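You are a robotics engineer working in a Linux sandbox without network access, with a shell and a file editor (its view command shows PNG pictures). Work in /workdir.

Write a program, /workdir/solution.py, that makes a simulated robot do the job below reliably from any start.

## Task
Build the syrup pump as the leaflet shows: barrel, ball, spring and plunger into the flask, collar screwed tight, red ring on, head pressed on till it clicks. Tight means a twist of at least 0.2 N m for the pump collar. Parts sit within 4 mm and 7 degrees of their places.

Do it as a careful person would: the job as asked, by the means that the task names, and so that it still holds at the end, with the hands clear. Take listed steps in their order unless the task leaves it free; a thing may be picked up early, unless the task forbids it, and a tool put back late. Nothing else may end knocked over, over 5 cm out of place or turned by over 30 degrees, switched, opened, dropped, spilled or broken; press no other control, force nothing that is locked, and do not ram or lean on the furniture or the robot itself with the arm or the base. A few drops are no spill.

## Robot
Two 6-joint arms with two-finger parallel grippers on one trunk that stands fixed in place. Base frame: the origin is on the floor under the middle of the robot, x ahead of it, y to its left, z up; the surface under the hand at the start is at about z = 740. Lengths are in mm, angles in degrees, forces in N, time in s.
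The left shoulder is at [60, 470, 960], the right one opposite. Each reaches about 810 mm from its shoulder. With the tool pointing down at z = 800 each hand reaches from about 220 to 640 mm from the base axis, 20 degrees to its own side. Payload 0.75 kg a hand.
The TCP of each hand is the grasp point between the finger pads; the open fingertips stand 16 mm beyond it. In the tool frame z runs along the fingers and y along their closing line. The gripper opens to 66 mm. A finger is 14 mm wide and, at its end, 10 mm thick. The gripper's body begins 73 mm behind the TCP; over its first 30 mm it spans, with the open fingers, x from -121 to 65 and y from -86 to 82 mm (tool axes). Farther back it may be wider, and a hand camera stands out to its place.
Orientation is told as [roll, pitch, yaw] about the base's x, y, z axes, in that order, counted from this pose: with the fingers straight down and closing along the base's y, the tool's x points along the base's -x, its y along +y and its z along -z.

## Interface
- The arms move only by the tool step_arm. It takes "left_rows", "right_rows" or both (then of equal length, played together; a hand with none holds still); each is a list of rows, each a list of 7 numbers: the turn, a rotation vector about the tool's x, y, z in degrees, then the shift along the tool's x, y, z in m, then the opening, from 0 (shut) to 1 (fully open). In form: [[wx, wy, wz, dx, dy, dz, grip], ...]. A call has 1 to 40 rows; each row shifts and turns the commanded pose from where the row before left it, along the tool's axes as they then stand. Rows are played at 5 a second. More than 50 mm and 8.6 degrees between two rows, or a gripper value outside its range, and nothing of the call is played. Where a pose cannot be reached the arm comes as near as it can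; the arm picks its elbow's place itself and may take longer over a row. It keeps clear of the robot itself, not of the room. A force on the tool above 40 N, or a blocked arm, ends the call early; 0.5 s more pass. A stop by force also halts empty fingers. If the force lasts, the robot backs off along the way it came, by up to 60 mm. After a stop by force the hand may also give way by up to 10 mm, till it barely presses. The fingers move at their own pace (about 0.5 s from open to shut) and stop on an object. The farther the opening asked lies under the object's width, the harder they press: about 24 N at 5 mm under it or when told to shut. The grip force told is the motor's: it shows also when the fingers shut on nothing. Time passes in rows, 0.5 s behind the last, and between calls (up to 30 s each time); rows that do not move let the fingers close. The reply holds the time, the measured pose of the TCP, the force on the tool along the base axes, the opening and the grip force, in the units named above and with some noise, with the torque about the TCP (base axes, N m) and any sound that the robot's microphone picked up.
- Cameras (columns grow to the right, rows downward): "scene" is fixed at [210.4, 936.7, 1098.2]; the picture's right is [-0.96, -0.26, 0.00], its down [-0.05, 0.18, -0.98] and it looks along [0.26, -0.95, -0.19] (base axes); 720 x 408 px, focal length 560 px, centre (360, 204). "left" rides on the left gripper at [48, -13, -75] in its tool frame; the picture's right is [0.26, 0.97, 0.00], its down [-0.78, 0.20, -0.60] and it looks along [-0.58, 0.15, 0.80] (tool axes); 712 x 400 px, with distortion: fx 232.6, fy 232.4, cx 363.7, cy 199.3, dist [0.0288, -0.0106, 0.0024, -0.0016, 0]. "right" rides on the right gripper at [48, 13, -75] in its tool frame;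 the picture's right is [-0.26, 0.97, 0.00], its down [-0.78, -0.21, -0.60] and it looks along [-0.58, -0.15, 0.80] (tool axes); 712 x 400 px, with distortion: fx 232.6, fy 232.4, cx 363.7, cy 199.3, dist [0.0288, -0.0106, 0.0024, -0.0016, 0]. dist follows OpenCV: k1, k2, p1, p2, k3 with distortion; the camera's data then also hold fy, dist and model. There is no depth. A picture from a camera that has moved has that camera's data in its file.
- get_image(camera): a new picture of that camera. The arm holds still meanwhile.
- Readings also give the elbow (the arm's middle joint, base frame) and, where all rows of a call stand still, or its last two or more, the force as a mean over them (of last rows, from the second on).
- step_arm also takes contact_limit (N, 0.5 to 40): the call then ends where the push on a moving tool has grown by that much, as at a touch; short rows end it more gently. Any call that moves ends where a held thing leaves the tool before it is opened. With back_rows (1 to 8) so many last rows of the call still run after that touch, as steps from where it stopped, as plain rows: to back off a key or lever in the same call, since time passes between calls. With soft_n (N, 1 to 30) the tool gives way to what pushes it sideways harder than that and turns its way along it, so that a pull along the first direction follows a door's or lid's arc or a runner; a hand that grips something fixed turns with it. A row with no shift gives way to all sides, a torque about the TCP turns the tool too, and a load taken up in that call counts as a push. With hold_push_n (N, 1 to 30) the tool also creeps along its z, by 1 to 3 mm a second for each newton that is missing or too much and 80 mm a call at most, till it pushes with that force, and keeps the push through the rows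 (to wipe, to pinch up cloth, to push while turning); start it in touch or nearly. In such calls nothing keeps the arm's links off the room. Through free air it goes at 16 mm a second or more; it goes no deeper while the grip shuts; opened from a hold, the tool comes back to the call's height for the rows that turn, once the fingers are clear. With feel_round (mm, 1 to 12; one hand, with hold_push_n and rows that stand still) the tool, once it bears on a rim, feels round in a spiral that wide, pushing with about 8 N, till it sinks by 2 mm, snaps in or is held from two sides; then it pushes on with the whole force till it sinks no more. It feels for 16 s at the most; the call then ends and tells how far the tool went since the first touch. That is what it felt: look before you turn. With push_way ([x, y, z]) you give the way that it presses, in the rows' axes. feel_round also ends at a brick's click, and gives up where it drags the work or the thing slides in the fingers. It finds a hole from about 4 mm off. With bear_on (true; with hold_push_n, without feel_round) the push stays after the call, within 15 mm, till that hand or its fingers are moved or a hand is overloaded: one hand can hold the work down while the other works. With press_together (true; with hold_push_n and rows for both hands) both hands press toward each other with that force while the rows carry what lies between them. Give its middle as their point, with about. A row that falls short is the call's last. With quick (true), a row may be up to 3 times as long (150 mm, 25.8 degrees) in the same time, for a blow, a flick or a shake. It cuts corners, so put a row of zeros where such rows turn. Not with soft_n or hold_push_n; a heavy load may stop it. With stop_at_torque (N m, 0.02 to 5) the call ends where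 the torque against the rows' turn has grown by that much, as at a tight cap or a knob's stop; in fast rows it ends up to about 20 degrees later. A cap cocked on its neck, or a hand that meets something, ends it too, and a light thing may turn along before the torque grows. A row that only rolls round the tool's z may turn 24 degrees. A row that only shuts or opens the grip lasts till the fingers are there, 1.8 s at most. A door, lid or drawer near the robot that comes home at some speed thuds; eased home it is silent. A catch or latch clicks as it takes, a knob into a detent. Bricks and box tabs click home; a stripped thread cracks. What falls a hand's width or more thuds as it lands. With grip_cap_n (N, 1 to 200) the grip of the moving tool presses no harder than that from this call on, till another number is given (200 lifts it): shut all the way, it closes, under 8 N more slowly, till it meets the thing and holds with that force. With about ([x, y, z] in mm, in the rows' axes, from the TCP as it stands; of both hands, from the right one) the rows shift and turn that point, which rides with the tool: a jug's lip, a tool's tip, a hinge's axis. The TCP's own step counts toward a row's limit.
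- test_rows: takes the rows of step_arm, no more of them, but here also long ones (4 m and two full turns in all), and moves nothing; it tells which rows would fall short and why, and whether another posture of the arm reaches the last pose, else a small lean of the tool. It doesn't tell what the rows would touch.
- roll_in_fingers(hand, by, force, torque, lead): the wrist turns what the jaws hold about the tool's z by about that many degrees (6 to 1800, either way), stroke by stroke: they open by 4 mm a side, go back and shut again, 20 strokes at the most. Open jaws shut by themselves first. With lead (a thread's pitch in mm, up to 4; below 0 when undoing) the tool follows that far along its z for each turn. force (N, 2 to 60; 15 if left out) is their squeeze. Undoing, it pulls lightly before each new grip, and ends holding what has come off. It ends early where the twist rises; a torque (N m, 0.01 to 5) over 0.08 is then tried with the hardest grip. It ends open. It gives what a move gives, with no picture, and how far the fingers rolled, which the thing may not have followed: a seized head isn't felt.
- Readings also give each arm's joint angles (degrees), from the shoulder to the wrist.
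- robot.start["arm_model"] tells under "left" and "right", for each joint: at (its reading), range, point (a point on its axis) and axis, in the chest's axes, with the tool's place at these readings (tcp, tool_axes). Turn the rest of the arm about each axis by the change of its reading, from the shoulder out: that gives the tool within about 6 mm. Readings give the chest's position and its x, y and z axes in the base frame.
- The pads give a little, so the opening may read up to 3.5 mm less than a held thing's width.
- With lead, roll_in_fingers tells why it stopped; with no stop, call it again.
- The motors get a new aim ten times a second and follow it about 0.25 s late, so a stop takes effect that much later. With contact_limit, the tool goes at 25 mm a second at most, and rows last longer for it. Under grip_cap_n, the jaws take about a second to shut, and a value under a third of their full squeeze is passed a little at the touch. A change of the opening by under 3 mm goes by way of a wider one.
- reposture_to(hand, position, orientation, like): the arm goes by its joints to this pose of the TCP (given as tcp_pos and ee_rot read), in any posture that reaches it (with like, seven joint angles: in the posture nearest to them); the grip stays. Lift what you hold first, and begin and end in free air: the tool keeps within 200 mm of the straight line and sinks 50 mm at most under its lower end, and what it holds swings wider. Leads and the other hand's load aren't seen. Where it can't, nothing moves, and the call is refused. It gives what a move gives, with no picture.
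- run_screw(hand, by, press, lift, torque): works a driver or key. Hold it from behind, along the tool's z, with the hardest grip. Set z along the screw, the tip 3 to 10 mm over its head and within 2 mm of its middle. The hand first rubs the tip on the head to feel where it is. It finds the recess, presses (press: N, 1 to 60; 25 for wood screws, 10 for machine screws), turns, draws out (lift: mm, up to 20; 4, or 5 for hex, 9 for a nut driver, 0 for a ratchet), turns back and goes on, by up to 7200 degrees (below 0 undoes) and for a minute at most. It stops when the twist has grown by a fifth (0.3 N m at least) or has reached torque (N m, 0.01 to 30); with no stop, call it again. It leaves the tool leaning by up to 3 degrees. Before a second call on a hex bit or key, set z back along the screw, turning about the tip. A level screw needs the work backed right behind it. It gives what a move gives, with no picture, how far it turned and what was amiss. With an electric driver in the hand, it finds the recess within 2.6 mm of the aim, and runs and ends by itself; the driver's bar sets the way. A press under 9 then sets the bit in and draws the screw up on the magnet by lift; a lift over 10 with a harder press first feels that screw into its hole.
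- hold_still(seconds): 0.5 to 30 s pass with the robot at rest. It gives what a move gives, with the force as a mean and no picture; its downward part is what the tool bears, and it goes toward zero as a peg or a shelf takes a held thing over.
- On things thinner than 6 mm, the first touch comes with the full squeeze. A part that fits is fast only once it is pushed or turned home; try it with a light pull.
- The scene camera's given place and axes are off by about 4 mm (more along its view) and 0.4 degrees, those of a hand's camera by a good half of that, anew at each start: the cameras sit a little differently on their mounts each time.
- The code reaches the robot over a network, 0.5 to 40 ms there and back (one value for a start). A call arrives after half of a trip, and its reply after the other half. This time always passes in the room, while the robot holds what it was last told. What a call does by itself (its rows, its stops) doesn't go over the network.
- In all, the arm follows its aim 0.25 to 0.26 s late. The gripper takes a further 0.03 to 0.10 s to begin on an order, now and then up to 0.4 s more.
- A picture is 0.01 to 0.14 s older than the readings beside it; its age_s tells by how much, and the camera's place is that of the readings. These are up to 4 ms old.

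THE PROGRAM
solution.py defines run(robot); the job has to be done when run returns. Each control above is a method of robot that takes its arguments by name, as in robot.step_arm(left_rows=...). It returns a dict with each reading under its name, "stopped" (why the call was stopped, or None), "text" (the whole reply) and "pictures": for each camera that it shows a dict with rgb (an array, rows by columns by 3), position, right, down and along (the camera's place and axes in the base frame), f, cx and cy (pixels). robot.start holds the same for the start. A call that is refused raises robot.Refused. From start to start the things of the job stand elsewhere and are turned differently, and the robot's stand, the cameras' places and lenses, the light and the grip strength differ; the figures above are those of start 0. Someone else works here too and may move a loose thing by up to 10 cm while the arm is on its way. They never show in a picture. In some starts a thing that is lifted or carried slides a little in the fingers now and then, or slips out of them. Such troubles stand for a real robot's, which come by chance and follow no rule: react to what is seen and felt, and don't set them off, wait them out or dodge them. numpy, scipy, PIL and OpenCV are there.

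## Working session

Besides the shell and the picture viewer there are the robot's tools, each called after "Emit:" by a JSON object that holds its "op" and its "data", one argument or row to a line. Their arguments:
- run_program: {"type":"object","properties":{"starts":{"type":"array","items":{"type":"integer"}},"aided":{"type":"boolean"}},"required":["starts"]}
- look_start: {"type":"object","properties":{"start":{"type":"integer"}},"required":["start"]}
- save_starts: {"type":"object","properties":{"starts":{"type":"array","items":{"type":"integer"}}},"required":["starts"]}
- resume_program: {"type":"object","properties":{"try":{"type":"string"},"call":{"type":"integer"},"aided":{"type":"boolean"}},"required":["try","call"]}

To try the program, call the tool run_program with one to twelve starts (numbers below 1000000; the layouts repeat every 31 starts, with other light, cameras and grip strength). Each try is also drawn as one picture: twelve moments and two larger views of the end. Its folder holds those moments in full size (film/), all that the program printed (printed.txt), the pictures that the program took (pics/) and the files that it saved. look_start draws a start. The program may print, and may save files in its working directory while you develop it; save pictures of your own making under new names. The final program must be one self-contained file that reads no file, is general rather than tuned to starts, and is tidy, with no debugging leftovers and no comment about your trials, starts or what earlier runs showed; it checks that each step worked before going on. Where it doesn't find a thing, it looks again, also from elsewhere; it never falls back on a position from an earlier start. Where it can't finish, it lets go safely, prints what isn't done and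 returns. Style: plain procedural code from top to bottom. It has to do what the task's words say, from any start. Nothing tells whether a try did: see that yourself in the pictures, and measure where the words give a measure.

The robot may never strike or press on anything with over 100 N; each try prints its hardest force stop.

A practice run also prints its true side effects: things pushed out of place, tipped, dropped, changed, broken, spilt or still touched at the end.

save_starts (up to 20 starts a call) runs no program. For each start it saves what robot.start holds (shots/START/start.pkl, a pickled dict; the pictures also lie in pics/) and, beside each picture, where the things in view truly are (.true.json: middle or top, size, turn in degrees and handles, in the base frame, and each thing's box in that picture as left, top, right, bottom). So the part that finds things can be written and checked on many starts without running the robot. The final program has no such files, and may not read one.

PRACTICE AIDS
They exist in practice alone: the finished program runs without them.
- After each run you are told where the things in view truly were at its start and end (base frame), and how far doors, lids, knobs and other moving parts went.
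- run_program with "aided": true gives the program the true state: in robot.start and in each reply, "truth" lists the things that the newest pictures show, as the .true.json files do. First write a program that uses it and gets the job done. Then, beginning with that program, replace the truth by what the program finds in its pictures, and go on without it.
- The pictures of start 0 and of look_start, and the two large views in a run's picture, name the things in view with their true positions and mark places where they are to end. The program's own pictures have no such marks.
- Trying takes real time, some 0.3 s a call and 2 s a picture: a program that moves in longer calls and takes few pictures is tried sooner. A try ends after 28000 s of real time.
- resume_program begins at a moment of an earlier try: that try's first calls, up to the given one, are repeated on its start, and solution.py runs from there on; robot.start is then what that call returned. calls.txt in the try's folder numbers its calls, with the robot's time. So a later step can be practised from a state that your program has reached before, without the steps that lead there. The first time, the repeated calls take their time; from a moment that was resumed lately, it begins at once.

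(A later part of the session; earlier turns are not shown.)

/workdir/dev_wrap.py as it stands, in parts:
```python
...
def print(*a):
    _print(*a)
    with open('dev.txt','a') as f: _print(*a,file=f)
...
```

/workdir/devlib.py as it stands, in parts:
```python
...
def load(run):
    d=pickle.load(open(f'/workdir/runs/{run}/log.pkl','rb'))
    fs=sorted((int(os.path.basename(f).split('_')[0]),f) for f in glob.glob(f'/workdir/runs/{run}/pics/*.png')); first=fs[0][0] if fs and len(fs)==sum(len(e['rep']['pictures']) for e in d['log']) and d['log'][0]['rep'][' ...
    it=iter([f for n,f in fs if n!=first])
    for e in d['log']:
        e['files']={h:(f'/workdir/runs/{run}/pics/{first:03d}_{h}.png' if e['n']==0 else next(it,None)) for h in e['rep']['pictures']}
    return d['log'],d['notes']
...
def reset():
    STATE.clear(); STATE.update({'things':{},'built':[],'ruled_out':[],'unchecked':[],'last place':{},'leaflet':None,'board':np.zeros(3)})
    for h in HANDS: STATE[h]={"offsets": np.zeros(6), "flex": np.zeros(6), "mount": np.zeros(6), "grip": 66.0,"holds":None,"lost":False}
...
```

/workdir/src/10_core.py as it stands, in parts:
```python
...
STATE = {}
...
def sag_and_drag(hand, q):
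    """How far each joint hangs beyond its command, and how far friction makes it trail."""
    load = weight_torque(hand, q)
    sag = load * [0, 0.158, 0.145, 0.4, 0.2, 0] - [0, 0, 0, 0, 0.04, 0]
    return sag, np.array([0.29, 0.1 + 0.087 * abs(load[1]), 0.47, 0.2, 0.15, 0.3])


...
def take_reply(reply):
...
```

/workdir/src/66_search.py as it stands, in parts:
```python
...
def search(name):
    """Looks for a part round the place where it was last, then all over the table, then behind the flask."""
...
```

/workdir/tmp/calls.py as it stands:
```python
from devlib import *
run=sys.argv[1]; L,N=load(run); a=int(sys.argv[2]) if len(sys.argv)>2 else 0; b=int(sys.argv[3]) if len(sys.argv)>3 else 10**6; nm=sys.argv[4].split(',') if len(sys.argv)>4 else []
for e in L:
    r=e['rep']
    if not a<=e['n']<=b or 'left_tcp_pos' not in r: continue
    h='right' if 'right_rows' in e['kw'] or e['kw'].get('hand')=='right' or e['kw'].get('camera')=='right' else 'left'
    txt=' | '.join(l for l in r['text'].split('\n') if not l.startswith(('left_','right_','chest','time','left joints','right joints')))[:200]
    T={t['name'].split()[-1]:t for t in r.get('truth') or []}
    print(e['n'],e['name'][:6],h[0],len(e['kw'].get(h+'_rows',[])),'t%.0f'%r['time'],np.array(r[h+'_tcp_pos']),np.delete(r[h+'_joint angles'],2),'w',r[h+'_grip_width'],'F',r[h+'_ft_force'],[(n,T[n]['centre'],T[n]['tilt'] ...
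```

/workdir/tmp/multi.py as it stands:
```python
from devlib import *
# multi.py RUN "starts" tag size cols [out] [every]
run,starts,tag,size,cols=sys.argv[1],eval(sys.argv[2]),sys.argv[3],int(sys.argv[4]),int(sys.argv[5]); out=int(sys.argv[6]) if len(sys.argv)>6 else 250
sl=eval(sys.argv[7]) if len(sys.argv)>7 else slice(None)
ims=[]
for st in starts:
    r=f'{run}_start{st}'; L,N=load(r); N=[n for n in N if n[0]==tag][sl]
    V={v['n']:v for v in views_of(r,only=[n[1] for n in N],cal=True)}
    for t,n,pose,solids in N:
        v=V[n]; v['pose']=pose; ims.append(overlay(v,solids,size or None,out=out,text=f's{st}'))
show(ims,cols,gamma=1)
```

```bash
cd /workdir && cat > tmp/near.py <<'EOF'
import sys,glob,re
import numpy as np
for d in sorted(glob.glob(f'/workdir/runs/{sys.argv[1]}_*')):
    out=[]; part=''
    for l in open(d+'/dev.txt'):
        l=l.rstrip()
        m=re.search(r'== (.*)',l)
        if m: part=m[1]
        if not l.startswith('[') and 'is in place' not in l: out.append(f'{part}: {l[:90]}')
        m=re.search(r'settle left \[(.*)\]',l)
        if m:
            v=np.array(m[1].split(),float)
            if np.hypot(*v[:2])>2.3 or abs(v[2])>4: out.append(f'{part}: {l}')
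        m=re.search(r'(sight \w+|load \w+|pump True|on pump \w+).* like (\S+)',l)
        if m and float(m[2])<0.245: out.append(f'{part}: {l[:150]}')
        m=re.search(r'grip \w+ cost (\S+) gap (\S+)',l)
        if m and float(m[2])<4.5: out.append(f'{part}: {l}')
        if 'SHOVE' in l or 'search' in l or ('!!' in l and 'snap' not in l and 'click' not in l): out.append(f'{part}: {l[:120]}')
        m=re.search(r'F \[(.*)\]',l)
        if m and abs(np.array(m[1].split(','),float)).max()>11: out.append(f'{part}: {l[:120]}')
        if 'END' in l: end=l
    print('==',d.split('/')[-1],end)
    for o in out[:int(sys.argv[2]) if len(sys.argv)>2 else 14]: print('   ',o)
EOF
python3 tmp/near.py 033
```

```text
== 033_start100 [503 722s] END cpu 96
    add ball: [142 225s] load ball like 0.23 d [0.12 0.5  0.  ] lean 0.0>0.0 y 0.0 w 10.2 <err [ 0.1  4.2 -0.3] tilt 0/11>
    add spring: [162 254s] settle left [-0.14  0.13 -4.35]
    add spring: [165 257s] load spring like 0.24 d [-0.03 -0.   -0.  ] lean -54.3>-54.3 y -0.0 w 14.3 <err [ 0.6  3.6 -1.4] tilt 90/90>
    add ring: [431 607s] load ring like 0.20 d [ 0.43 -0.16 -0.71] lean 0.1>-0.7 y -0.6 w 20.6 <err [-0.4  3.3  0.7] tilt 1/1>
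== 033_start103 [474 697s] END cpu 88
    add ring: [403 592s] load ring like 0.23 d [ 0.31 -0.11 -0.45] lean 0.7>0.1 y -0.5 w 21.2 <err [4.1 0.1 1. ] tilt 1/1>
== 033_start107 [507 736s] END cpu 93
    add ring: [409 590s] load ring like 0.20 d [ 0.44 -0.06 -0.62] lean 0.6>-0.5 y -0.4 w 20.8 <err [1.1 2.6 0. ] tilt 1/1>
== 033_start110 [493 696s] END cpu 85
    add ball: [133 222s] load ball like 0.23 d [ 0.41  0.41 -0.  ] lean -0.0>0.0 y -0.0 w 10.1 <err [ 8.  -3.1 -1.7] tilt 0/0>
    add ring: [424 599s] load ring like 0.18 d [ 0.35 -0.13 -0.4 ] lean 0.3>-0.8 y -0.4 w 20.7 <err [ 6.8 -3.3 -1. ] tilt 1/0>
== 033_start114 [577 881s] END cpu 107
    add ball: [157 272s] load ball like 0.24 d [0.18 0.44 0.  ] lean 0.0>0.0 y 0.0 w 10.1 <err [-6.3  0.7 -1.2] tilt 0/27>
    add plunger: [274 442s] settle left [ 2.15 -1.16 -0.67]
    add ring: [498 747s] load ring like 0.24 d [ 0.33 -0.1  -0.21] lean -9.9>-11.1 y -0.5 w 20.6 <err [-6.5  0.1 -0.6] tilt 1/1>
== 033_start115 [595 876s] END cpu 108
    add ring: [494 722s] load ring like 0.24 d [ 0.09 -0.07  0.39] lean 0.3>-1.1 y -0.2 w 20.9 <err [-9.1  1.2 -0.8] tilt 1/0>
== 033_start119 [570 824s] END cpu 100
    add ring: [473 683s] load ring like 0.20 d [ 0.36 -0.21 -0.37] lean 0.2>-0.9 y -0.1 w 21.1 <err [-3.9  0.9 -0.6] tilt 1/0>
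== 033_start121 [575 839s] END cpu 104
    add barrel: [87 155s] !! step_arm None stopped in row 8 (left hand): the held thing left the tool; the commanded pose is now the mea
    add barrel: the left arm was stopped on its way: stopped in row 8 (left hand): the held thing left the
    add barrel: the barrel has slipped out of the fingers
    add barrel: [88 156s] search barrel
    add barrel: the flask was not where it had been
    add ball: [210 345s] load ball like 0.23 d [0.62 0.05 0.  ] lean 0.0>0.0 y -0.0 w 10.0 <err [-4.  -0.7 -3.5] tilt 0/26>
    add ring: [511 746s] load ring like 0.19 d [ 1.44 -0.32  0.87] lean 0.6>0.0 y -0.5 w 20.2 <err [-5.5  0.8  1.7] tilt 1/0>
== 033_start71 [628 930s] END cpu 117
== 033_start89 [522 765s] END cpu 90
    add ring: [450 648s] load ring like 0.20 d [ 0.37 -0.13 -0.62] lean 0.7>-0.0 y -0.3 w 20.9 <err [ 6.7 -6.1  1.2] tilt 1/1>
== 033_start92 [235 391s] END cpu 70
    add barrel: [88 162s] !! step_arm None stopped in row 23 (left hand): the held thing left the tool; the commanded pose is now the me
    add barrel: the left arm was stopped on its way: stopped in row 23 (left hand): the held thing left th
    add barrel: the barrel has slipped out of the fingers
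    add barrel: [89 163s] !! step_arm thud None
    add barrel: [89 163s] search barrel
    add barrel: Not done: barrel, ball, spring, plunger, collar, ring, head, because the barrel is not to 
== 033_start97 [596 890s] END cpu 112
    add spring: [176 300s] grip right cost 18.9 gap 4.4 pinch (22, 15.2) tilt 35
    add collar: [338 542s] settle left [-1.34  1.94 -1.08]
    add ring: [506 756s] load ring like 0.21 d [ 0.24 -0.06 -0.18] lean -0.1>-1.2 y -0.3 w 21.2 <err [ 1.9 -5.6 -0.3] tilt 1/0>
```

Emit:
{"op": "run_program", "data": {
  "starts": [124,125,126,127,129,130,132,133,135,136,137,139],
  "aided": true
}}

```text
start 124: the program ran to its end; ended at 791 s after 537 calls; force stops 0; side effects: none; picture: runs/034_start124/film.png
truly, at the start (base frame, mm): syrup flask middle [575.0, 216.0, 815.0], turned -19.0 degrees; pump barrel middle [454.0, 215.0, 752.0], turned 60.0 degrees; valve ball middle [343.0, 29.0, 754.0], turned -52.0 degrees; pump spring middle [406.0, -182.0, 755.0], turned -76.0 degrees; pump plunger middle [570.0, -10.0, 785.0], turned -88.0 degrees; portion ring middle [386.0, 94.0, 754.0], turned 46.0 degrees; pump collar middle [443.0, -111.0, 758.0], turned -59.0 degrees; pump head middle [573.0, -118.0, 762.0], turned -59.0 degrees; pump parts board middle [466.0, -19.0, 766.0], turned -88.0 degrees
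truly, at the end (base frame, mm): syrup flask middle [575.0, 217.0, 815.0], turned -19.0 degrees; pump plunger middle [574.0, 217.0, 906.0], turned -115.0 degrees; portion ring middle [575.0, 217.0, 903.0], turned 59.0 degrees; pump collar middle [575.0, 217.0, 886.0], turned -25.0 degrees; pump head middle [568.0, 198.0, 945.0], turned -18.0 degrees
the barrel is in place
the ball is in place
the spring is in place
the plunger is in place
the collar is in place
the ring is in place
the head is in place

start 125: the program ran to its end; ended at 845 s after 593 calls; force stops 0; side effects: none; picture: runs/034_start125/film.png
truly, at the start (base frame, mm): syrup flask middle [428.0, 176.0, 815.0], turned -158.0 degrees; pump barrel middle [396.0, -93.0, 760.0], turned 36.0 degrees; valve ball middle [488.0, -104.0, 754.0], turned 58.0 degrees; pump spring middle [429.0, -281.0, 763.0], turned -130.0 degrees; pump plunger middle [480.0, -180.0, 785.0], turned -90.0 degrees; portion ring middle [276.0, 30.0, 746.0], turned 60.0 degrees; pump collar middle [493.0, 62.0, 750.0], turned -86.0 degrees; pump head middle [549.0, -232.0, 762.0], turned 96.0 degrees; pump parts board middle [375.0, -185.0, 766.0], turned -90.0 degrees; pump leaflet middle [657.0, 126.0, 873.0], turned -88.0 degrees
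truly, at the end (base frame, mm): syrup flask middle [428.0, 176.0, 815.0], turned -159.0 degrees; portion ring middle [427.0, 177.0, 903.0], turned 73.0 degrees; pump collar middle [428.0, 176.0, 886.0], turned -95.0 degrees; pump head middle [420.0, 195.0, 945.0], turned -160.0 degrees; scrap tray middle [435.0, 660.0, 755.0], turned -90.0 degrees; pump parts board middle [375.0, -185.0, 766.0], turned -90.0 degrees
the barrel is in place
the ball is in place
the spring is in place
the plunger is in place
the collar is in place
the ring is not where it was
the ring is in place
the head is in place

start 126: the program ran to its end; ended at 640 s after 456 calls; force stops 0; side effects: none; picture: runs/034_start126/film.png
truly, at the start (base frame, mm): syrup flask middle [313.0, 289.0, 815.0], turned 31.0 degrees; pump barrel middle [413.0, -77.0, 760.0], turned -123.0 degrees; valve ball middle [287.0, -178.0, 754.0], turned -26.0 degrees; pump spring middle [446.0, 2.0, 763.0], turned -44.0 degrees; pump plunger middle [483.0, -61.0, 785.0], turned -95.0 degrees; portion ring middle [261.0, 175.0, 746.0], turned 98.0 degrees; pump collar middle [521.0, -152.0, 758.0], turned -108.0 degrees; pump head middle [327.0, 144.0, 754.0], turned -34.0 degrees; pump parts board middle [378.0, -58.0, 766.0], turned -95.0 degrees; pump leaflet middle [585.0, 363.0, 873.0], turned -96.0 degrees
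truly, at the end (base frame, mm): syrup flask middle [313.0, 290.0, 815.0], turned 30.0 degrees; pump plunger middle [312.0, 289.0, 906.0], turned -52.0 degrees; portion ring middle [312.0, 289.0, 903.0], turned 112.0 degrees; pump collar middle [313.0, 290.0, 886.0], turned -57.0 degrees; pump head middle [322.0, 272.0, 944.0], turned 30.0 degrees; pump leaflet middle [585.0, 363.0, 873.0], turned -96.0 degrees
the barrel is in place
the ball is in place
the spring is in place
the plunger is in place
the collar is in place
the ring is in place
the head is in place

start 127: the program ran to its end; ended at 740 s after 524 calls; force stops 0; side effects: none; picture: runs/034_start127/film.png
truly, at the start (base frame, mm): syrup flask middle [416.0, 280.0, 815.0], turned -86.0 degrees; pump barrel middle [622.0, 76.0, 755.0], turned 31.0 degrees; valve ball middle [560.0, -233.0, 746.0], turned 158.0 degrees; pump spring middle [306.0, -138.0, 755.0], turned 123.0 degrees; pump plunger middle [583.0, -78.0, 785.0], turned -91.0 degrees; portion ring middle [537.0, 25.0, 754.0], turned -116.0 degrees; pump collar middle [436.0, 20.0, 758.0], turned 137.0 degrees; pump head middle [612.0, 2.0, 762.0], turned 69.0 degrees; pump parts board middle [478.0, -82.0, 766.0], turned -91.0 degrees
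truly, at the end (base frame, mm): syrup flask middle [413.0, 280.0, 815.0], turned -89.0 degrees; pump plunger middle [413.0, 280.0, 906.0], turned 158.0 degrees; portion ring middle [413.0, 281.0, 903.0], turned -104.0 degrees; pump collar middle [413.0, 280.0, 886.0], turned 147.0 degrees; pump head middle [394.0, 279.0, 945.0], turned -88.0 degrees
the barrel is in place
the ball is in place
the spring is in place
the plunger is in place
the collar is in place
the ring is in place
the head is in place

start 129: the program ran to its end; ended at 725 s after 527 calls; force stops 0; side effects: none; picture: runs/034_start129/film.png
truly, at the start (base frame, mm): syrup flask middle [381.0, 149.0, 815.0], turned -102.0 degrees; pump barrel middle [461.0, 7.0, 760.0], turned 21.0 degrees; valve ball middle [301.0, -45.0, 754.0], turned 72.0 degrees; pump spring middle [380.0, -258.0, 755.0], turned 99.0 degrees; pump plunger middle [530.0, -80.0, 785.0], turned -90.0 degrees; portion ring middle [480.0, 194.0, 746.0], turned 78.0 degrees; pump collar middle [471.0, -170.0, 758.0], turned 141.0 degrees; pump head middle [566.0, -251.0, 754.0], turned -54.0 degrees; pump parts board middle [425.0, -85.0, 766.0], turned -90.0 degrees; pump leaflet middle [705.0, 152.0, 873.0], turned -89.0 degrees
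truly, at the end (base frame, mm): syrup flask middle [380.0, 150.0, 815.0], turned -103.0 degrees; pump plunger middle [379.0, 150.0, 906.0], turned 134.0 degrees; portion ring middle [379.0, 150.0, 903.0], turned -34.0 degrees; pump collar middle [380.0, 150.0, 886.0], turned 148.0 degrees; pump head middle [360.0, 155.0, 945.0], turned -103.0 degrees
the barrel is in place
the ball is in place
the spring is in place
the plunger is in place
the collar is in place
the ring is in place
the head is in place

start 130: the program ran to its end; ended at 752 s after 528 calls; force stops 0; side effects: none; picture: runs/034_start130/film.png
truly, at the start (base frame, mm): syrup flask middle [528.0, 140.0, 815.0], turned -31.0 degrees; pump barrel middle [404.0, -56.0, 760.0], turned -152.0 degrees; valve ball middle [362.0, -36.0, 754.0], turned -19.0 degrees; pump spring middle [515.0, -115.0, 763.0], turned -85.0 degrees; pump plunger middle [536.0, -74.0, 785.0], turned -91.0 degrees; portion ring middle [338.0, 64.0, 752.0], turned 64.0 degrees; pump collar middle [364.0, -136.0, 758.0], turned 11.0 degrees; pump head middle [582.0, -217.0, 762.0], turned 71.0 degrees; pump parts board middle [431.0, -78.0, 766.0], turned -91.0 degrees; pump leaflet middle [709.0, 177.0, 873.0], turned -89.0 degrees
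truly, at the end (base frame, mm): syrup flask middle [530.0, 142.0, 815.0], turned -35.0 degrees; pump plunger middle [529.0, 142.0, 906.0], turned -163.0 degrees; portion ring middle [529.0, 142.0, 903.0], turned -52.0 degrees; pump collar middle [530.0, 142.0, 886.0], turned 8.0 degrees; pump head middle [518.0, 125.0, 945.0], turned -35.0 degrees
the barrel is in place
the ball is in place
the spring is in place
the plunger is in place
the collar is in place
the ring is in place
the head is in place

start 132: the program ran to its end; ended at 694 s after 484 calls; force stops 0; side effects: none; picture: runs/034_start132/film.png
truly, at the start (base frame, mm): syrup flask middle [431.0, 259.0, 815.0], turned -9.0 degrees; pump barrel middle [487.0, -133.0, 760.0], turned -99.0 degrees; valve ball middle [384.0, -48.0, 754.0], turned 76.0 degrees; pump spring middle [354.0, -83.0, 763.0], turned -168.0 degrees; pump plunger middle [530.0, -30.0, 785.0], turned -90.0 degrees; portion ring middle [431.0, 96.0, 754.0], turned -7.0 degrees; pump collar middle [363.0, -208.0, 750.0], turned -60.0 degrees; pump head middle [553.0, 74.0, 762.0], turned 90.0 degrees; pump parts board middle [425.0, -35.0, 766.0], turned -90.0 degrees
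truly, at the end (base frame, mm): syrup flask middle [430.0, 260.0, 815.0], turned -10.0 degrees; pump plunger middle [431.0, 259.0, 906.0], turned 173.0 degrees; portion ring middle [431.0, 259.0, 903.0], turned 13.0 degrees; pump collar middle [430.0, 260.0, 886.0], turned -39.0 degrees; pump head middle [428.0, 239.0, 944.0], turned -11.0 degrees
the barrel is in place
the ball is in place
the spring is in place
the plunger is in place
the collar is in place
the ring is in place
the head is in place

start 133: the program ran to its end; ended at 1014 s after 686 calls; force stops 0; side effects: none; picture: runs/034_start133/film.png
truly, at the start (base frame, mm): syrup flask middle [417.0, 118.0, 815.0], turned 75.0 degrees; pump barrel middle [551.0, -226.0, 760.0], turned 71.0 degrees; valve ball middle [304.0, -323.0, 746.0], turned 121.0 degrees; pump spring middle [409.0, -238.0, 763.0], turned -94.0 degrees; pump plunger middle [580.0, -180.0, 785.0], turned -90.0 degrees; portion ring middle [409.0, 28.0, 746.0], turned 157.0 degrees; pump collar middle [526.0, -102.0, 758.0], turned -80.0 degrees; pump head middle [709.0, -239.0, 754.0], turned 109.0 degrees; pump parts board middle [475.0, -185.0, 766.0], turned -90.0 degrees
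truly, at the end (base frame, mm): syrup flask middle [417.0, 118.0, 815.0], turned 75.0 degrees; pump plunger middle [418.0, 119.0, 906.0], turned -137.0 degrees; portion ring middle [418.0, 118.0, 903.0], turned -123.0 degrees; pump collar middle [417.0, 118.0, 886.0], turned -29.0 degrees; pump head middle [437.0, 113.0, 944.0], turned 74.0 degrees; scrap tray middle [535.0, 660.0, 755.0], turned -90.0 degrees
the barrel is in place
the ball is in place
the spring is in place
the plunger is in place
the collar is in place
the fingers missed the ring
the ring is not where it was
the ring is in place
the head is in place

start 135: the program ran to its end; ended at 762 s after 523 calls; force stops 0; side effects: none; picture: runs/034_start135/film.png
truly, at the start (base frame, mm): syrup flask middle [506.0, 152.0, 815.0], turned -11.0 degrees; pump barrel middle [481.0, 36.0, 754.0], turned -178.0 degrees; pump spring middle [338.0, -72.0, 763.0], turned 108.0 degrees; pump plunger middle [530.0, -130.0, 785.0], turned -90.0 degrees; portion ring middle [397.0, 120.0, 746.0], turned 60.0 degrees; pump collar middle [444.0, -32.0, 758.0], turned 25.0 degrees; pump head middle [630.0, -178.0, 754.0], turned 154.0 degrees; pump parts board middle [425.0, -135.0, 766.0], turned -90.0 degrees; pump leaflet middle [706.0, 174.0, 873.0], turned -89.0 degrees
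truly, at the end (base frame, mm): syrup flask middle [506.0, 152.0, 815.0], turned -11.0 degrees; pump plunger middle [506.0, 152.0, 906.0], turned 98.0 degrees; portion ring middle [506.0, 153.0, 903.0], turned 148.0 degrees; pump collar middle [506.0, 152.0, 886.0], turned 37.0 degrees; pump head middle [502.0, 133.0, 944.0], turned -12.0 degrees; scrap tray middle [485.0, 710.0, 755.0], turned -90.0 degrees
the barrel is in place
the ball is in place
the spring is in place
the right arm was stopped on its way: it fell short
the plunger is in place
the collar is in place
the ring is in place
the head is in place

start 136: the program ran to its end; ended at 686 s after 474 calls; force stops 0; side effects: none; picture: runs/034_start136/film.png
truly, at the start (base frame, mm): syrup flask middle [495.0, 290.0, 815.0], turned -40.0 degrees; pump barrel middle [339.0, -79.0, 760.0], turned 80.0 degrees; valve ball middle [450.0, -65.0, 754.0], turned -36.0 degrees; pump spring middle [322.0, -134.0, 763.0], turned 176.0 degrees; pump plunger middle [513.0, -32.0, 785.0], turned -90.0 degrees; portion ring middle [352.0, 285.0, 746.0], turned -25.0 degrees; pump collar middle [449.0, -183.0, 755.0], turned 90.0 degrees; pump head middle [371.0, 20.0, 762.0], turned 59.0 degrees; pump parts board middle [408.0, -36.0, 766.0], turned -90.0 degrees; pump leaflet middle [693.0, 256.0, 873.0], turned -93.0 degrees
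truly, at the end (base frame, mm): syrup flask middle [494.0, 290.0, 815.0], turned -41.0 degrees; pump plunger middle [494.0, 291.0, 906.0], turned 154.0 degrees; portion ring middle [494.0, 290.0, 903.0], turned -9.0 degrees; pump collar middle [494.0, 290.0, 886.0], turned -45.0 degrees; pump head middle [481.0, 276.0, 945.0], turned -41.0 degrees
the barrel is in place
the ball is in place
the spring is in place
the plunger is in place
the collar is in place
the ring is in place
the head is in place

start 137: the program ran to its end; ended at 682 s after 480 calls; force stops 0; side effects: none; picture: runs/034_start137/film.png
truly, at the start (base frame, mm): syrup flask middle [351.0, 191.0, 815.0], turned 98.0 degrees; pump barrel middle [508.0, 83.0, 752.0], turned -135.0 degrees; valve ball middle [381.0, -123.0, 754.0], turned -63.0 degrees; pump spring middle [459.0, -25.0, 763.0], turned -12.0 degrees; pump plunger middle [480.0, -80.0, 785.0], turned -90.0 degrees; portion ring middle [436.0, 138.0, 746.0], turned -73.0 degrees; pump collar middle [325.0, -171.0, 758.0], turned 26.0 degrees; pump head middle [551.0, -228.0, 754.0], turned 113.0 degrees; pump leaflet middle [660.0, 180.0, 873.0], turned -90.0 degrees; pump parts board middle [375.0, -85.0, 766.0], turned -90.0 degrees
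truly, at the end (base frame, mm): syrup flask middle [350.0, 192.0, 815.0], turned 97.0 degrees; pump plunger middle [351.0, 192.0, 906.0], turned -67.0 degrees; portion ring middle [351.0, 192.0, 903.0], turned -121.0 degrees; pump collar middle [350.0, 192.0, 886.0], turned 53.0 degrees; pump head middle [373.0, 194.0, 944.0], turned 98.0 degrees
the barrel is in place
the ball is in place
the spring is in place
the plunger is in place
the collar is in place
the ring is in place
the head is in place

start 139: the program ran to its end; ended at 708 s after 496 calls; force stops 0; side effects: none; picture: runs/034_start139/film.png
truly, at the start (base frame, mm): syrup flask middle [382.0, 230.0, 815.0], turned 87.0 degrees; pump barrel middle [535.0, 44.0, 760.0], turned -137.0 degrees; valve ball middle [396.0, 53.0, 754.0], turned 51.0 degrees; pump spring middle [349.0, -133.0, 763.0], turned -109.0 degrees; pump plunger middle [530.0, -30.0, 785.0], turned -90.0 degrees; portion ring middle [477.0, 172.0, 746.0], turned -158.0 degrees; pump collar middle [482.0, -137.0, 758.0], turned -16.0 degrees; pump head middle [619.0, -51.0, 754.0], turned -108.0 degrees; pump parts board middle [425.0, -35.0, 766.0], turned -90.0 degrees
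truly, at the end (base frame, mm): syrup flask middle [378.0, 229.0, 815.0], turned 82.0 degrees; pump plunger middle [377.0, 229.0, 906.0], turned -17.0 degrees; portion ring middle [378.0, 229.0, 903.0], turned -115.0 degrees; pump collar middle [378.0, 229.0, 886.0], turned -19.0 degrees; pump head middle [397.0, 226.0, 944.0], turned 82.0 degrees
the barrel is in place
the ball is in place
the spring is in place
the left arm was stopped on its way: it fell short
the plunger is in place
the collar is not where it was
the collar is in place
the ring is in place
the head is in place
```

```bash
cd /workdir; python3 tmp/near.py 034 | grep -v "load ring like\|load ball like"; grep -B6 -A3 "fell short" runs/034_start135/dev.txt runs/034_start139/dev.txt | cut -c1-220;  grep -B4 -A8 "missed the ring" runs/034_start133/dev.txt | cut -c1-200
```

```text
== 034_start124 [537 791s] END cpu 91
    add barrel: [78 142s] load barrel like 0.23 d [-0.12  0.04  0.46] lean 106.1>106.3 y -0.6 w 22.5 <err [5.8 0.6 1.9] tilt 0/1>
    add plunger: [198 320s] load plunger like 0.19 d [-0.39  0.12 -0.24] lean -33.6>-31.0 y 0.3 w 8.4 <err [7.2 0.2 1.3] tilt 2/1>
    add head: [443 640s] SHOVE head ('head', array([25.98, 15.  ,  0.  ]), 'right') tilt 28
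== 034_start125 [593 845s] END cpu 99
    add ring: the ring is not where it was
    add ring: [452 644s] search ring
== 034_start126 [456 640s] END cpu 77
== 034_start127 [524 740s] END cpu 86
== 034_start129 [527 725s] END cpu 87
    add barrel: [55 99s] grip left cost 9.0 gap 4.0 pinch (108, 23.5) tilt 15
    add plunger: [189 278s] settle left [ 0.74  1.71 -4.31]
    add plunger: [210 302s] load plunger like 0.21 d [ 0.24 -0.08 -0.29] lean -38.6>-38.7 y 0.0 w 8.5 <err [-5.5  2.7 -0.2] tilt 0/1>
== 034_start130 [528 752s] END cpu 91
    add plunger: [204 315s] load plunger like 0.19 d [-0.42 -0.05 -0.28] lean -39.3>-36.4 y -0.5 w 8.7 <err [0.4 2.9 0.1] tilt 3/1>
    add ring: [413 580s] grip left cost 10.8 gap 3.1 pinch (6.5, 22) tilt 10
== 034_start132 [484 694s] END cpu 85
== 034_start133 [686 1014s] END cpu 125
    add ring: the fingers missed the ring
    add ring: the ring is not where it was
    add ring: [522 737s] search ring
== 034_start135 [523 762s] END cpu 88
    add plunger: the right arm was stopped on its way: it fell short
    add plunger: [228 350s] let go plunger held at [ 0.02 -0.05  3.76] F [11.4, -7.7, 0.9]
== 034_start136 [474 686s] END cpu 80
== 034_start137 [480 682s] END cpu 84
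== 034_start139 [496 708s] END cpu 83
    add plunger: the left arm was stopped on its way: it fell short
    add collar: the collar is not where it was
    add collar: [188 272s] search collar
runs/034_start135/dev.txt-[166 260s] load spring like 0.33 d [-0.01 -0.03  1.  ] lean -14.7>-14.7 y -0.0 w 13.8 <err [ 6.   3.5 -1. ] tilt 0/0>
runs/034_start135/dev.txt-[166 260s] let go spring held at [-0.06 -0.06 43.55] F [1.0, -0.8, -0.3]
runs/034_start135/dev.txt-[172 269s] bore [0.82 0.23]
runs/034_start135/dev.txt-[172 269s] in bore spring True <true d[0. 0.] low 99.0 tilt 0 relyaw 152>
runs/034_start135/dev.txt-the spring is in place
runs/034_start135/dev.txt-[172 269s] == add plunger
runs/034_start135/dev.txt:the right arm was stopped on its way: it fell short
runs/034_start135/dev.txt-[175 277s] regain
runs/034_start135/dev.txt-[181 282s] sight plunger moved [ 0.69 -0.1   2.31] ax [-0.  0.  1.] like 0.47
runs/034_start135/dev.txt-[181 282s] grip right cost 7.1 gap 30.0 pinch (60, 10) tilt 5
--
runs/034_start139/dev.txt-[141 212s] load spring like 0.32 d [0.   0.05 0.  ] lean -24.9>-24.9 y 0.0 w 14.4 <err [-2.4 -0.3 -1. ] tilt 0/0>
runs/034_start139/dev.txt-[141 212s] let go spring held at [ 0.45  0.32 41.34] F [0.8, 0.8, 2.4]
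runs/034_start139/dev.txt-[146 219s] bore [0.79 0.16]
runs/034_start139/dev.txt-[146 219s] in bore spring True <true d[0. 1.] low 99.0 tilt 0 relyaw -176>
runs/034_start139/dev.txt-the spring is in place
runs/034_start139/dev.txt-[146 219s] == add plunger
runs/034_start139/dev.txt:the left arm was stopped on its way: it fell short
runs/034_start139/dev.txt-[148 224s] regain
runs/034_start139/dev.txt-[154 229s] sight plunger moved [ 2.24 -1.23 -1.4 ] ax [-0.  0.  1.] like 0.46
runs/034_start139/dev.txt-[154 229s] grip left cost 5.1 gap 30.0 pinch (60, 10) tilt 30
the collar is in place
[504 708s] == add ring
[509 720s] sight ring moved [-0.06 -0.07 -0.05] ax [0. 0. 1.] like 0.28
[509 720s] grip left cost 5.7 gap 8.5 pinch (6.5, 22) tilt 5
the fingers missed the ring
[516 730s] regain
the ring is not where it was
[522 737s] regain
[522 737s] search ring
[532 761s]   -> [500.41  38.97 746.5 ] ax[-0.  0.  1.]
[538 774s] sight ring moved [1.11 1.66 0.77] ax [-0. -0.  1.] like 0.63
[538 774s] grip right cost 14.4 gap 16.2 pinch (6.5, 22) tilt 30
[550 787s] load ring like 0.50 d [-0.34 -0.06 -0.7 ] lean -30.1>-30.0 y -0.0 w 20.8 <err [ 0.1 -0.5  1.8] tilt 1/1>
```

```bash
cd /workdir && ./py tmp/calls.py 034_start135 172 178 | cut -c1-260; ./py tmp/calls.py 034_start139 146 150 | cut -c1-260; cat > tmp/fs.py <<'EOF'
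import sys; sys.path.insert(0,'/workdir')
from devlib import *
for run,n,h in (('034_start135',175,'right'),('034_start139',148,'left')):
    L,_=load(run); reset()
    for e in L[n-2:n+1]:
        take_reply(e['rep']); print(e['n'],e['name'],'cmd',e['cal'][h]['command'],'q',STATE[h]['q'],'sag',sag_and_drag(h,STATE[h]['q'])[0])
    print(L[n]['rep']['text'])
EOF
./py tmp/fs.py; ./py tmp/calls.py 034_start133 504 517 ring | cut -c1-200; ./py tmp/multi.py 034 "[133]" "part ring" 130 4
```

```text
173 step_a l 11 t272 [ 334.5  379.5 1013.2] [ 18.3 -11.8 112.   -0.1  80.8  18.4] w 66.0 F [4.3, -2.0, 1.2]  
174 step_a r 2 t274 [ 331.9 -383.6 1013.1] [ 17.7 -12.3 112.5  -0.1  81.   18.2] w 66.0 F [0.6, 0.2, -0.7]  
175 step_a r 14 t277 [ 571.2 -152.9  863.7] [30.9 62.  25.3  2.7 90.2 -2.8] w 66.0 F [0.6, 0.8, 1.1]  
176 step_a r 2 t279 [ 570.5 -152.3  862.5] [30.9 62.2 25.   2.8 90.4 -3. ] w 66.0 F [-1.4, -0.3, 2.1]  
177 repost r 0 t280 [ 569.6 -152.8  859.7] [31.  62.  26.   2.9 89.9 -3. ] w 66.0 F [6.9, 3.5, -0.7]  
178 step_a r 3 t281 [ 566.7 -154.4  860.1] [31.  60.  29.8  2.9 88.1 -3.4] w 66.0 F [10.6, 7.8, 0.0]  
147 step_a l 2 t220 [406.5 233.3 936.5] [35.5 28.1 75.7 -2.5 95.4  4.9] w 66.0 F [-5.6, 4.0, -0.7]  
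148 step_a l 12 t224 [505.9 -66.7 862.3] [50.9 64.1 26.6 -2.5 58.7 -1.8] w 66.0 F [-6.1, 8.1, 0.7]  
149 step_a l 2 t225 [505.9 -67.  862.4] [50.9 64.1 26.6 -2.5 58.6 -1.8] w 66.0 F [-5.9, 7.2, 0.7]  
150 repost l 0 t226 [505.7 -66.9 862.7] [50.9 64.1 26.5 -2.5 58.8 -1.8] w 66.0 F [1.2, -1.9, -1.0]  
173 step_arm cmd [ 17.71 -13.01 111.92  -0.21  81.18  18.3 ] q [ 17.72 -12.31 112.48  -0.13  81.04  18.34] sag [ 0.    0.58  0.55  0.01 -0.03 -0.  ]
174 step_arm cmd [ 17.71 -13.01 111.92  -0.21  81.18  18.3 ] q [ 17.72 -12.31 112.48  -0.13  81.04  18.34] sag [ 0.    0.58  0.55  0.01 -0.03 -0.  ]
175 step_arm cmd [31.18 59.84 28.11  2.95 88.72 -3.44] q [30.9  61.78 25.6   2.73 89.94 -2.8 ] sag [ 0.    1.52  0.57 -0.02 -0.01  0.  ]
time: 277.1
left_tcp_pos: [333.9, 380.1, 1012.7]
left_ee_rot: [0.4, 0.8, 0.1]
left_ft_force: [3.2, -1.7, 0.7]
left_torque: [-0.01, 0.06, 0.08]
left_grip_width: 66.0
left_gripper_force: 0.0
left_joint angles: [18.3, -11.9, 0.0, 112.2, -0.1, 80.7, 18.4]
left_elbow: [58.5, 471.8, 1264.0]
right_tcp_pos: [571.2, -152.9, 863.7]
right_ee_rot: [2.6, -2.8, 33.7]
right_ft_force: [0.6, 0.8, 1.1]
right_torque: [-0.1, 0.07, -0.05]
right_grip_width: 66.0
right_gripper_force: 0.2
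right_joint angles: [30.9, 62.0, 0.0, 25.3, 2.7, 90.2, -2.8]
right_elbow: [310.6, -317.0, 1048.5]
right joints allow a turn about the tool's z of: [170.0, -170.0]
chest position: [-0.1, 0.1, 960.1]
chest axes: [[1.0, 0.0, 0.0], [0.0, 1.0, 0.0], [0.0, 0.0, 1.0]]
505 step_a l 2 t710 [418.9  80.8 935. ] [ 48.3  38.3  56.2  -2.5  86.1 156.8] w 65.7 F [-3.6, 5.4, -0.9] [('ring', [409.0, 28.0, 746.0], 0)] 
506 step_a l 35 t718 [440.9  45.  823.9] [ 49.6  62.4  32.2  -4.1  91.7 -16.3] w 65.7 F [1.1, -0.7, 1.8] [('ring', [409.0, 28.0, 746.0], 0)] 
508 step_a l 5 t720 [380.6   8.  802.2] [56.3 59.7 41.7 -3.  84.6 -9.4] w 65.7 F [7.5, -9.8, -2.0] [('ring', [501.0, 41.0, 746.0], 0)] 
510 step_a l 2 t722 [379.8   7.4 802.8] [56.4 59.6 41.7 -3.  84.6 -9.2] w 37.7 F [4.8, -7.0, -2.2] [('ring', [501.0, 41.0, 746.0], 0)] 
511 repost l 0 t723 [378.9   8.9 802.1] [56.4 59.6 41.9 -3.  84.9 -9.2] w 37.7 F [-2.7, 3.8, -0.5] [('ring', [501.0, 41.0, 746.0], 0)] 
512 step_a l 4 t724 [412.4  27.4 801.4] [ 52.7  61.1  39.2  -3.5  85.8 -11.6] w 37.7 F [-6.9, 7.1, 0.4] [('ring', [501.0, 41.0, 746.0], 0)] 
513 step_a l 7 t726 [411.7  27.7 767.2] [ 52.7  63.8  40.5  -3.5  81.9 -11.5] w 37.7 F [0.0, 2.5, 1.1] [('ring', [501.0, 41.0, 746.0], 0)] 
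514 step_a l 5 t728 [412.4  26.7 758.3] [ 52.7  64.5  40.7  -3.5  80.5 -11.2] w 37.7 F [-3.3, 3.5, 0.8] [('ring', [501.0, 41.0, 746.0], 0)] 
515 step_a l 2 t729 [412.3  26.  756.8] [ 52.7  64.6  40.8  -3.4  80.2 -11.2] w 0.1 F [4.2, -5.3, 4.5] [('ring', [501.0, 41.0, 746.0], 0)] 
516 step_a l 2 t730 [412.6  27.8 757.1] [ 52.6  64.7  40.5  -3.4  80.7 -11.2] w 37.5 F [1.5, -1.4, 3.6] [('ring', [501.0, 41.0, 746.0], 0)] 
517 step_a l 10 t732 [412.9  27.7 808.2] [ 52.6  60.4  39.2  -3.4  86.3 -11.2] w 38.1 F [1.6, -1.2, -2.7] [('ring', [501.0, 41.0, 746.0], 0)] Traceback (most recent call last):
  File "/workdir/tmp/fs.py", line 6, in <module>
    take_reply(e['rep']); print(e['n'],e['name'],'cmd',e['cal'][h]['command'],'q',STATE[h]['q'],'sag',sag_and_drag(h,STATE[h]['q'])[0])
    ~~~~~~~~~~^^^^^^^^^^
  File "/workdir/src/10_core.py", line 218, in take_reply
    axes = Rotation.from_euler("xyz", reply[hand + "_ee_rot"], degrees=True).as_matrix() @ TOOL_DOWN
                                      ~~~~~^^^^^^^^^^^^^^^^^^
KeyError: 'left_ee_rot'
```

View /workdir/tmp/a.png

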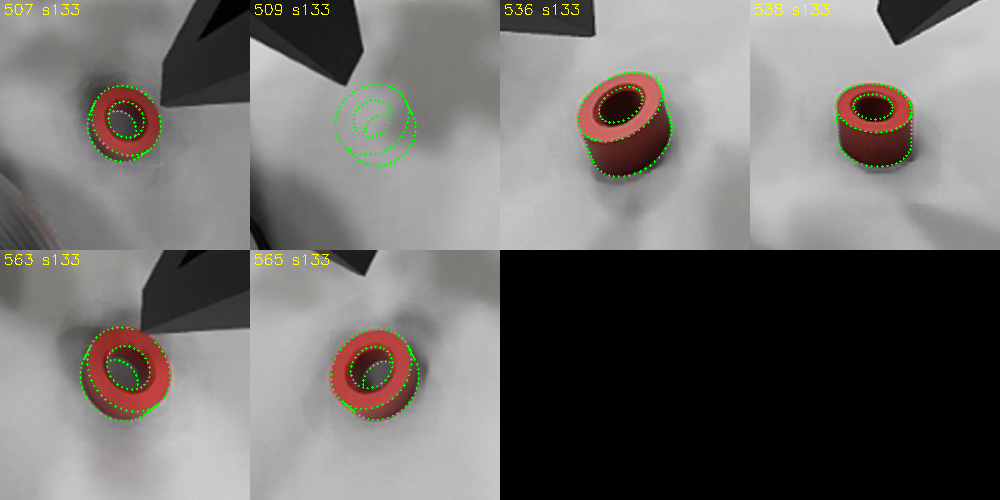

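```bash
cd /workdir && cat src/20_camera.py; ls runs/033_start92/pics | wc -l;  ls runs/034_start124/pics | wc -l
```

```text
# ---------------------------------------------------------------- the hand cameras

LEFT_CAMERA_PLACE = np.array([47.8, -12.7, -74.85])
LEFT_CAMERA_AXES = Rotation.from_matrix(np.array([[0.2558, 0.9667, 0.0], [-0.776, 0.2054, -0.5965],
                                                  [-0.5766, 0.1526, 0.8026]]).T).as_matrix()
PACKING = 8000


def camera_in_tool(hand):
    mirror = np.array([1, SIDE[hand], 1])
    axes = mirror[:, None] * LEFT_CAMERA_AXES * [SIDE[hand], 1, 1]
    mount = STATE[hand]["mount"]
    return LEFT_CAMERA_PLACE * mirror + mount[:3], turn(mount[3:]) @ axes


def camera_pose(hand, q):
    place, axes = true_pose(hand, q)
    offset, twist = camera_in_tool(hand)
    return place + axes @ offset, axes @ twist


def project(view, points, pose=None):
    place, axes = view["pose"] if pose is None else pose
    lens = view["lens"]
    seen = (np.asarray(points, float) - place) @ axes
    depth = np.maximum(seen[..., 2], 0.01)
    x, y = seen[..., 0] / depth, seen[..., 1] / depth
    k1, k2, p1, p2 = lens["dist"][:4]
    r2 = np.minimum(x * x + y * y, 4.2)
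    gain = 1 + k1 * r2 + k2 * r2 * r2
    near = r2 < 4.2
    return np.stack([lens["f"] * (x * gain + near * (2 * p1 * x * y + p2 * (r2 + 2 * x * x))) + lens["cx"],
                     lens["fy"] * (y * gain + near * (p1 * (r2 + 2 * y * y) + 2 * p2 * x * y)) + lens["cy"]], -1)


def rays(view, pixels):
    """Directions of pixels in the camera's own axes."""
    lens = view["lens"]
    pixels = np.asarray(pixels, float)
    a, b = (pixels[..., 0] - lens["cx"]) / lens["f"], (pixels[..., 1] - lens["cy"]) / lens["fy"]
    k1, k2, p1, p2 = lens["dist"][:4]
    x, y = a, b
    for _ in range(8):
        r2 = np.minimum(x * x + y * y, 4.2)
        gain = 1 + k1 * r2 + k2 * r2 * r2
        x, y = (a - 2 * p1 * x * y - p2 * (r2 + 2 * x * x)) / gain, (b - p1 * (r2 + 2 * y * y) - 2 * p2 * x * y) / gain
    return np.stack([x, y, np.ones_like(x)], -1)


def on_plane(pose, directions, height):
    d = directions @ pose[1].T
    return pose[0] + d * ((height - pose[0][2]) / np.minimum(d[..., 2], -1e-3))[..., None]


def packed(image):
    """A picture with values between -4 and 4, in a form that takes little memory."""
    return np.round(image * PACKING).astype(np.int16)


def sample(image, pixels):
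    """The picture's values at these pixels; zero outside it."""
    flat = np.clip(np.asarray(pixels, np.float32).reshape(-1, 2), -9999, 9999)
    padded = np.zeros(((len(flat) // 1024 + 1) * 1024, 2), np.float32)
    padded[:len(flat)] = flat
    values = cv2.remap(image, padded.reshape(-1, 1024, 2), None, cv2.INTER_LINEAR, borderMode=cv2.BORDER_CONSTANT)
    values = values.astype(np.float32) / (PACKING if image.dtype == np.int16 else 1)
    return values.reshape((-1,) + image.shape[2:])[:len(flat)].reshape(np.shape(pixels)[:-1] + image.shape[2:])


def blur(image, sigma):
    return cv2.GaussianBlur(image.astype(np.float32), (0, 0), sigma)


def make_view(hand, picture):
    arm = STATE[hand]
    return {"hand": hand, "rgb": np.array(picture["rgb"], np.uint8), "q": arm["q"].copy(), "width": arm["width"],
            "lens": {key: picture[key] for key in ("f", "fy", "cx", "cy", "dist")}, "pose": camera_pose(hand, arm["q"]),
            "load": solids_of(arm["holds"], arm["in_hand"]) if arm["holds"] else []}


def blank_view(hand):
    """What the hand's camera could see as the fingers stand, in the tool's axes and with no picture."""
    view = make_view(hand, STATE[hand]["first picture"])
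    free_of_fingers(view)
    return dict(view, pose=camera_in_tool(hand))


def look(hand):
    return make_view(hand, STATE["robot"].get_image(camera=hand)["pictures"][hand])


# One finger in the tool's axes, y counted from its pad: the corners of the tip, and the far ends of the
# two long edges that the camera sees. FINGER_PIECES are convex pieces that together cover the finger.
FINGER_EDGES = np.array([[8.77, 0.33, 17.34], [-1.13, -0.08, 16.29], [20.04, 26.13, -39.86], [-28.84, 7.68, -60.23]])
FINGER_PIECES = [np.vstack([FINGER_EDGES, [19, 8, -60]]),
                 np.array([[17.2 + 10.5 * np.cos(a), y, -49 + 10.5 * np.sin(a)]
                           for a in np.radians(np.arange(-90, 91, 30)) for y in (6.5, 27.5)]),
                 np.array([[x, y, z] for x, z in ((19.7, -48), (19.7, -75), (-29, -60), (-29, -72)) for y in (7, 27.5)])]


def on_finger(points, width, side):
    return (points + [0, width / 2, 0]) * [1, side, 1]


def fill_hull(mask, pixels, value):
    corners = cv2.convexHull(np.clip(pixels * 16, -60000, 60000).astype(np.int32))
    cv2.fillConvexPoly(mask, corners, value, shift=4)


def blot_out(mask, view, points, pose):
    """Sets the mask to zero where a camera at this pose sees the hull of the points."""
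    points = points[(points - pose[0]) @ pose[1][:, 2] > 15]
    if len(points) > 2:
        fill_hull(mask, project(view, points, pose), 0)


def blot_out_solids(mask, view, solids, pose):
    for profile, frame in solids:
        rings = carry(frame, profile[:, :1, None] * circle(16) + profile[:, 1:, None] * UP)
        for pair in zip(rings, np.roll(rings, -1, 0)):
            blot_out(mask, view, np.vstack(pair), pose)


def free_of_fingers(view):
    """1 where the picture shows something other than the hand's own fingers and what they hold."""
    if "free" not in view:
        mask, pose = np.ones(view["rgb"].shape[:2], np.uint8), camera_in_tool(view["hand"])
        for side in (-1, 1):
            for piece in FINGER_PIECES:
                fill_hull(mask, project(view, on_finger(piece, view["width"], side), pose), 0)
        blot_out_solids(mask, view, view["load"], pose)
        view["free"] = cv2.erode(mask, np.ones((7, 7)), borderValue=1)
    return view["free"]


def table_colour(view):
    if "white" not in view:
        rows, columns = view["rgb"].shape[:2]
        grid = np.stack(np.meshgrid(np.arange(4, columns, 8), np.arange(4, rows, 8)), -1).reshape(-1, 2)
        x, y, _ = on_plane(view["pose"], rays(view, grid), TABLE_Z).T
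        free = sample(free_of_fingers(view), grid) > 0.5
        table = free & (x > 240) & (x < 740) & (y > -400) & (y < 480)
        colours = sample(view["rgb"], grid[table if table.sum() > 60 else free])
        light = colours.sum(1)
        low, high = np.percentile(light, [82, 96])
        view["white"] = np.median(colours[(light >= low) & (light <= high)], 0) + 0.1
    return view["white"]


def whitened(view):
    return view["rgb"] / table_colour(view)


def step_along(image, pixels, normals, reach, sign=1):
    """Looks along each normal for the steepest rise (sign -1: fall, 0: either). Returns offsets and heights."""
    spots = np.arange(-reach - 1.5, reach + 1.6, 0.5)
    values = sample(image, pixels[:, None] + normals[:, None] * spots[None, :, None])
    rise = values[:, 4:] - values[:, :-4]
    if rise.ndim == 3:
        rise = np.linalg.norm(rise, axis=2) / np.sqrt(3)
    else:
        sign = np.broadcast_to(sign, len(pixels))[:, None]
        rise = np.where(sign == 0, abs(rise), rise * sign)
    rows = np.arange(len(pixels))
    best = (rise[:, 1:-1] * (1 - 0.4 * (spots[3:-3] / reach) ** 2)).argmax(1) + 1
    before, peak, after = rise[rows, best - 1], rise[rows, best], rise[rows, best + 1]
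    fine = np.clip(0.25 * (before - after) / np.minimum(before - 2 * peak + after, -1e-6), -0.5, 0.5)
    return spots[best + 2] + fine, np.where((peak >= before) & (peak >= after), peak, 0)


def normals_of(view, points, tangents, pose=None):
    pixels = project(view, points, pose)
    along = unit(project(view, points + 0.1 * tangents, pose) - pixels)
    return pixels, np.column_stack([-along[:, 1], along[:, 0]])

178
212
```

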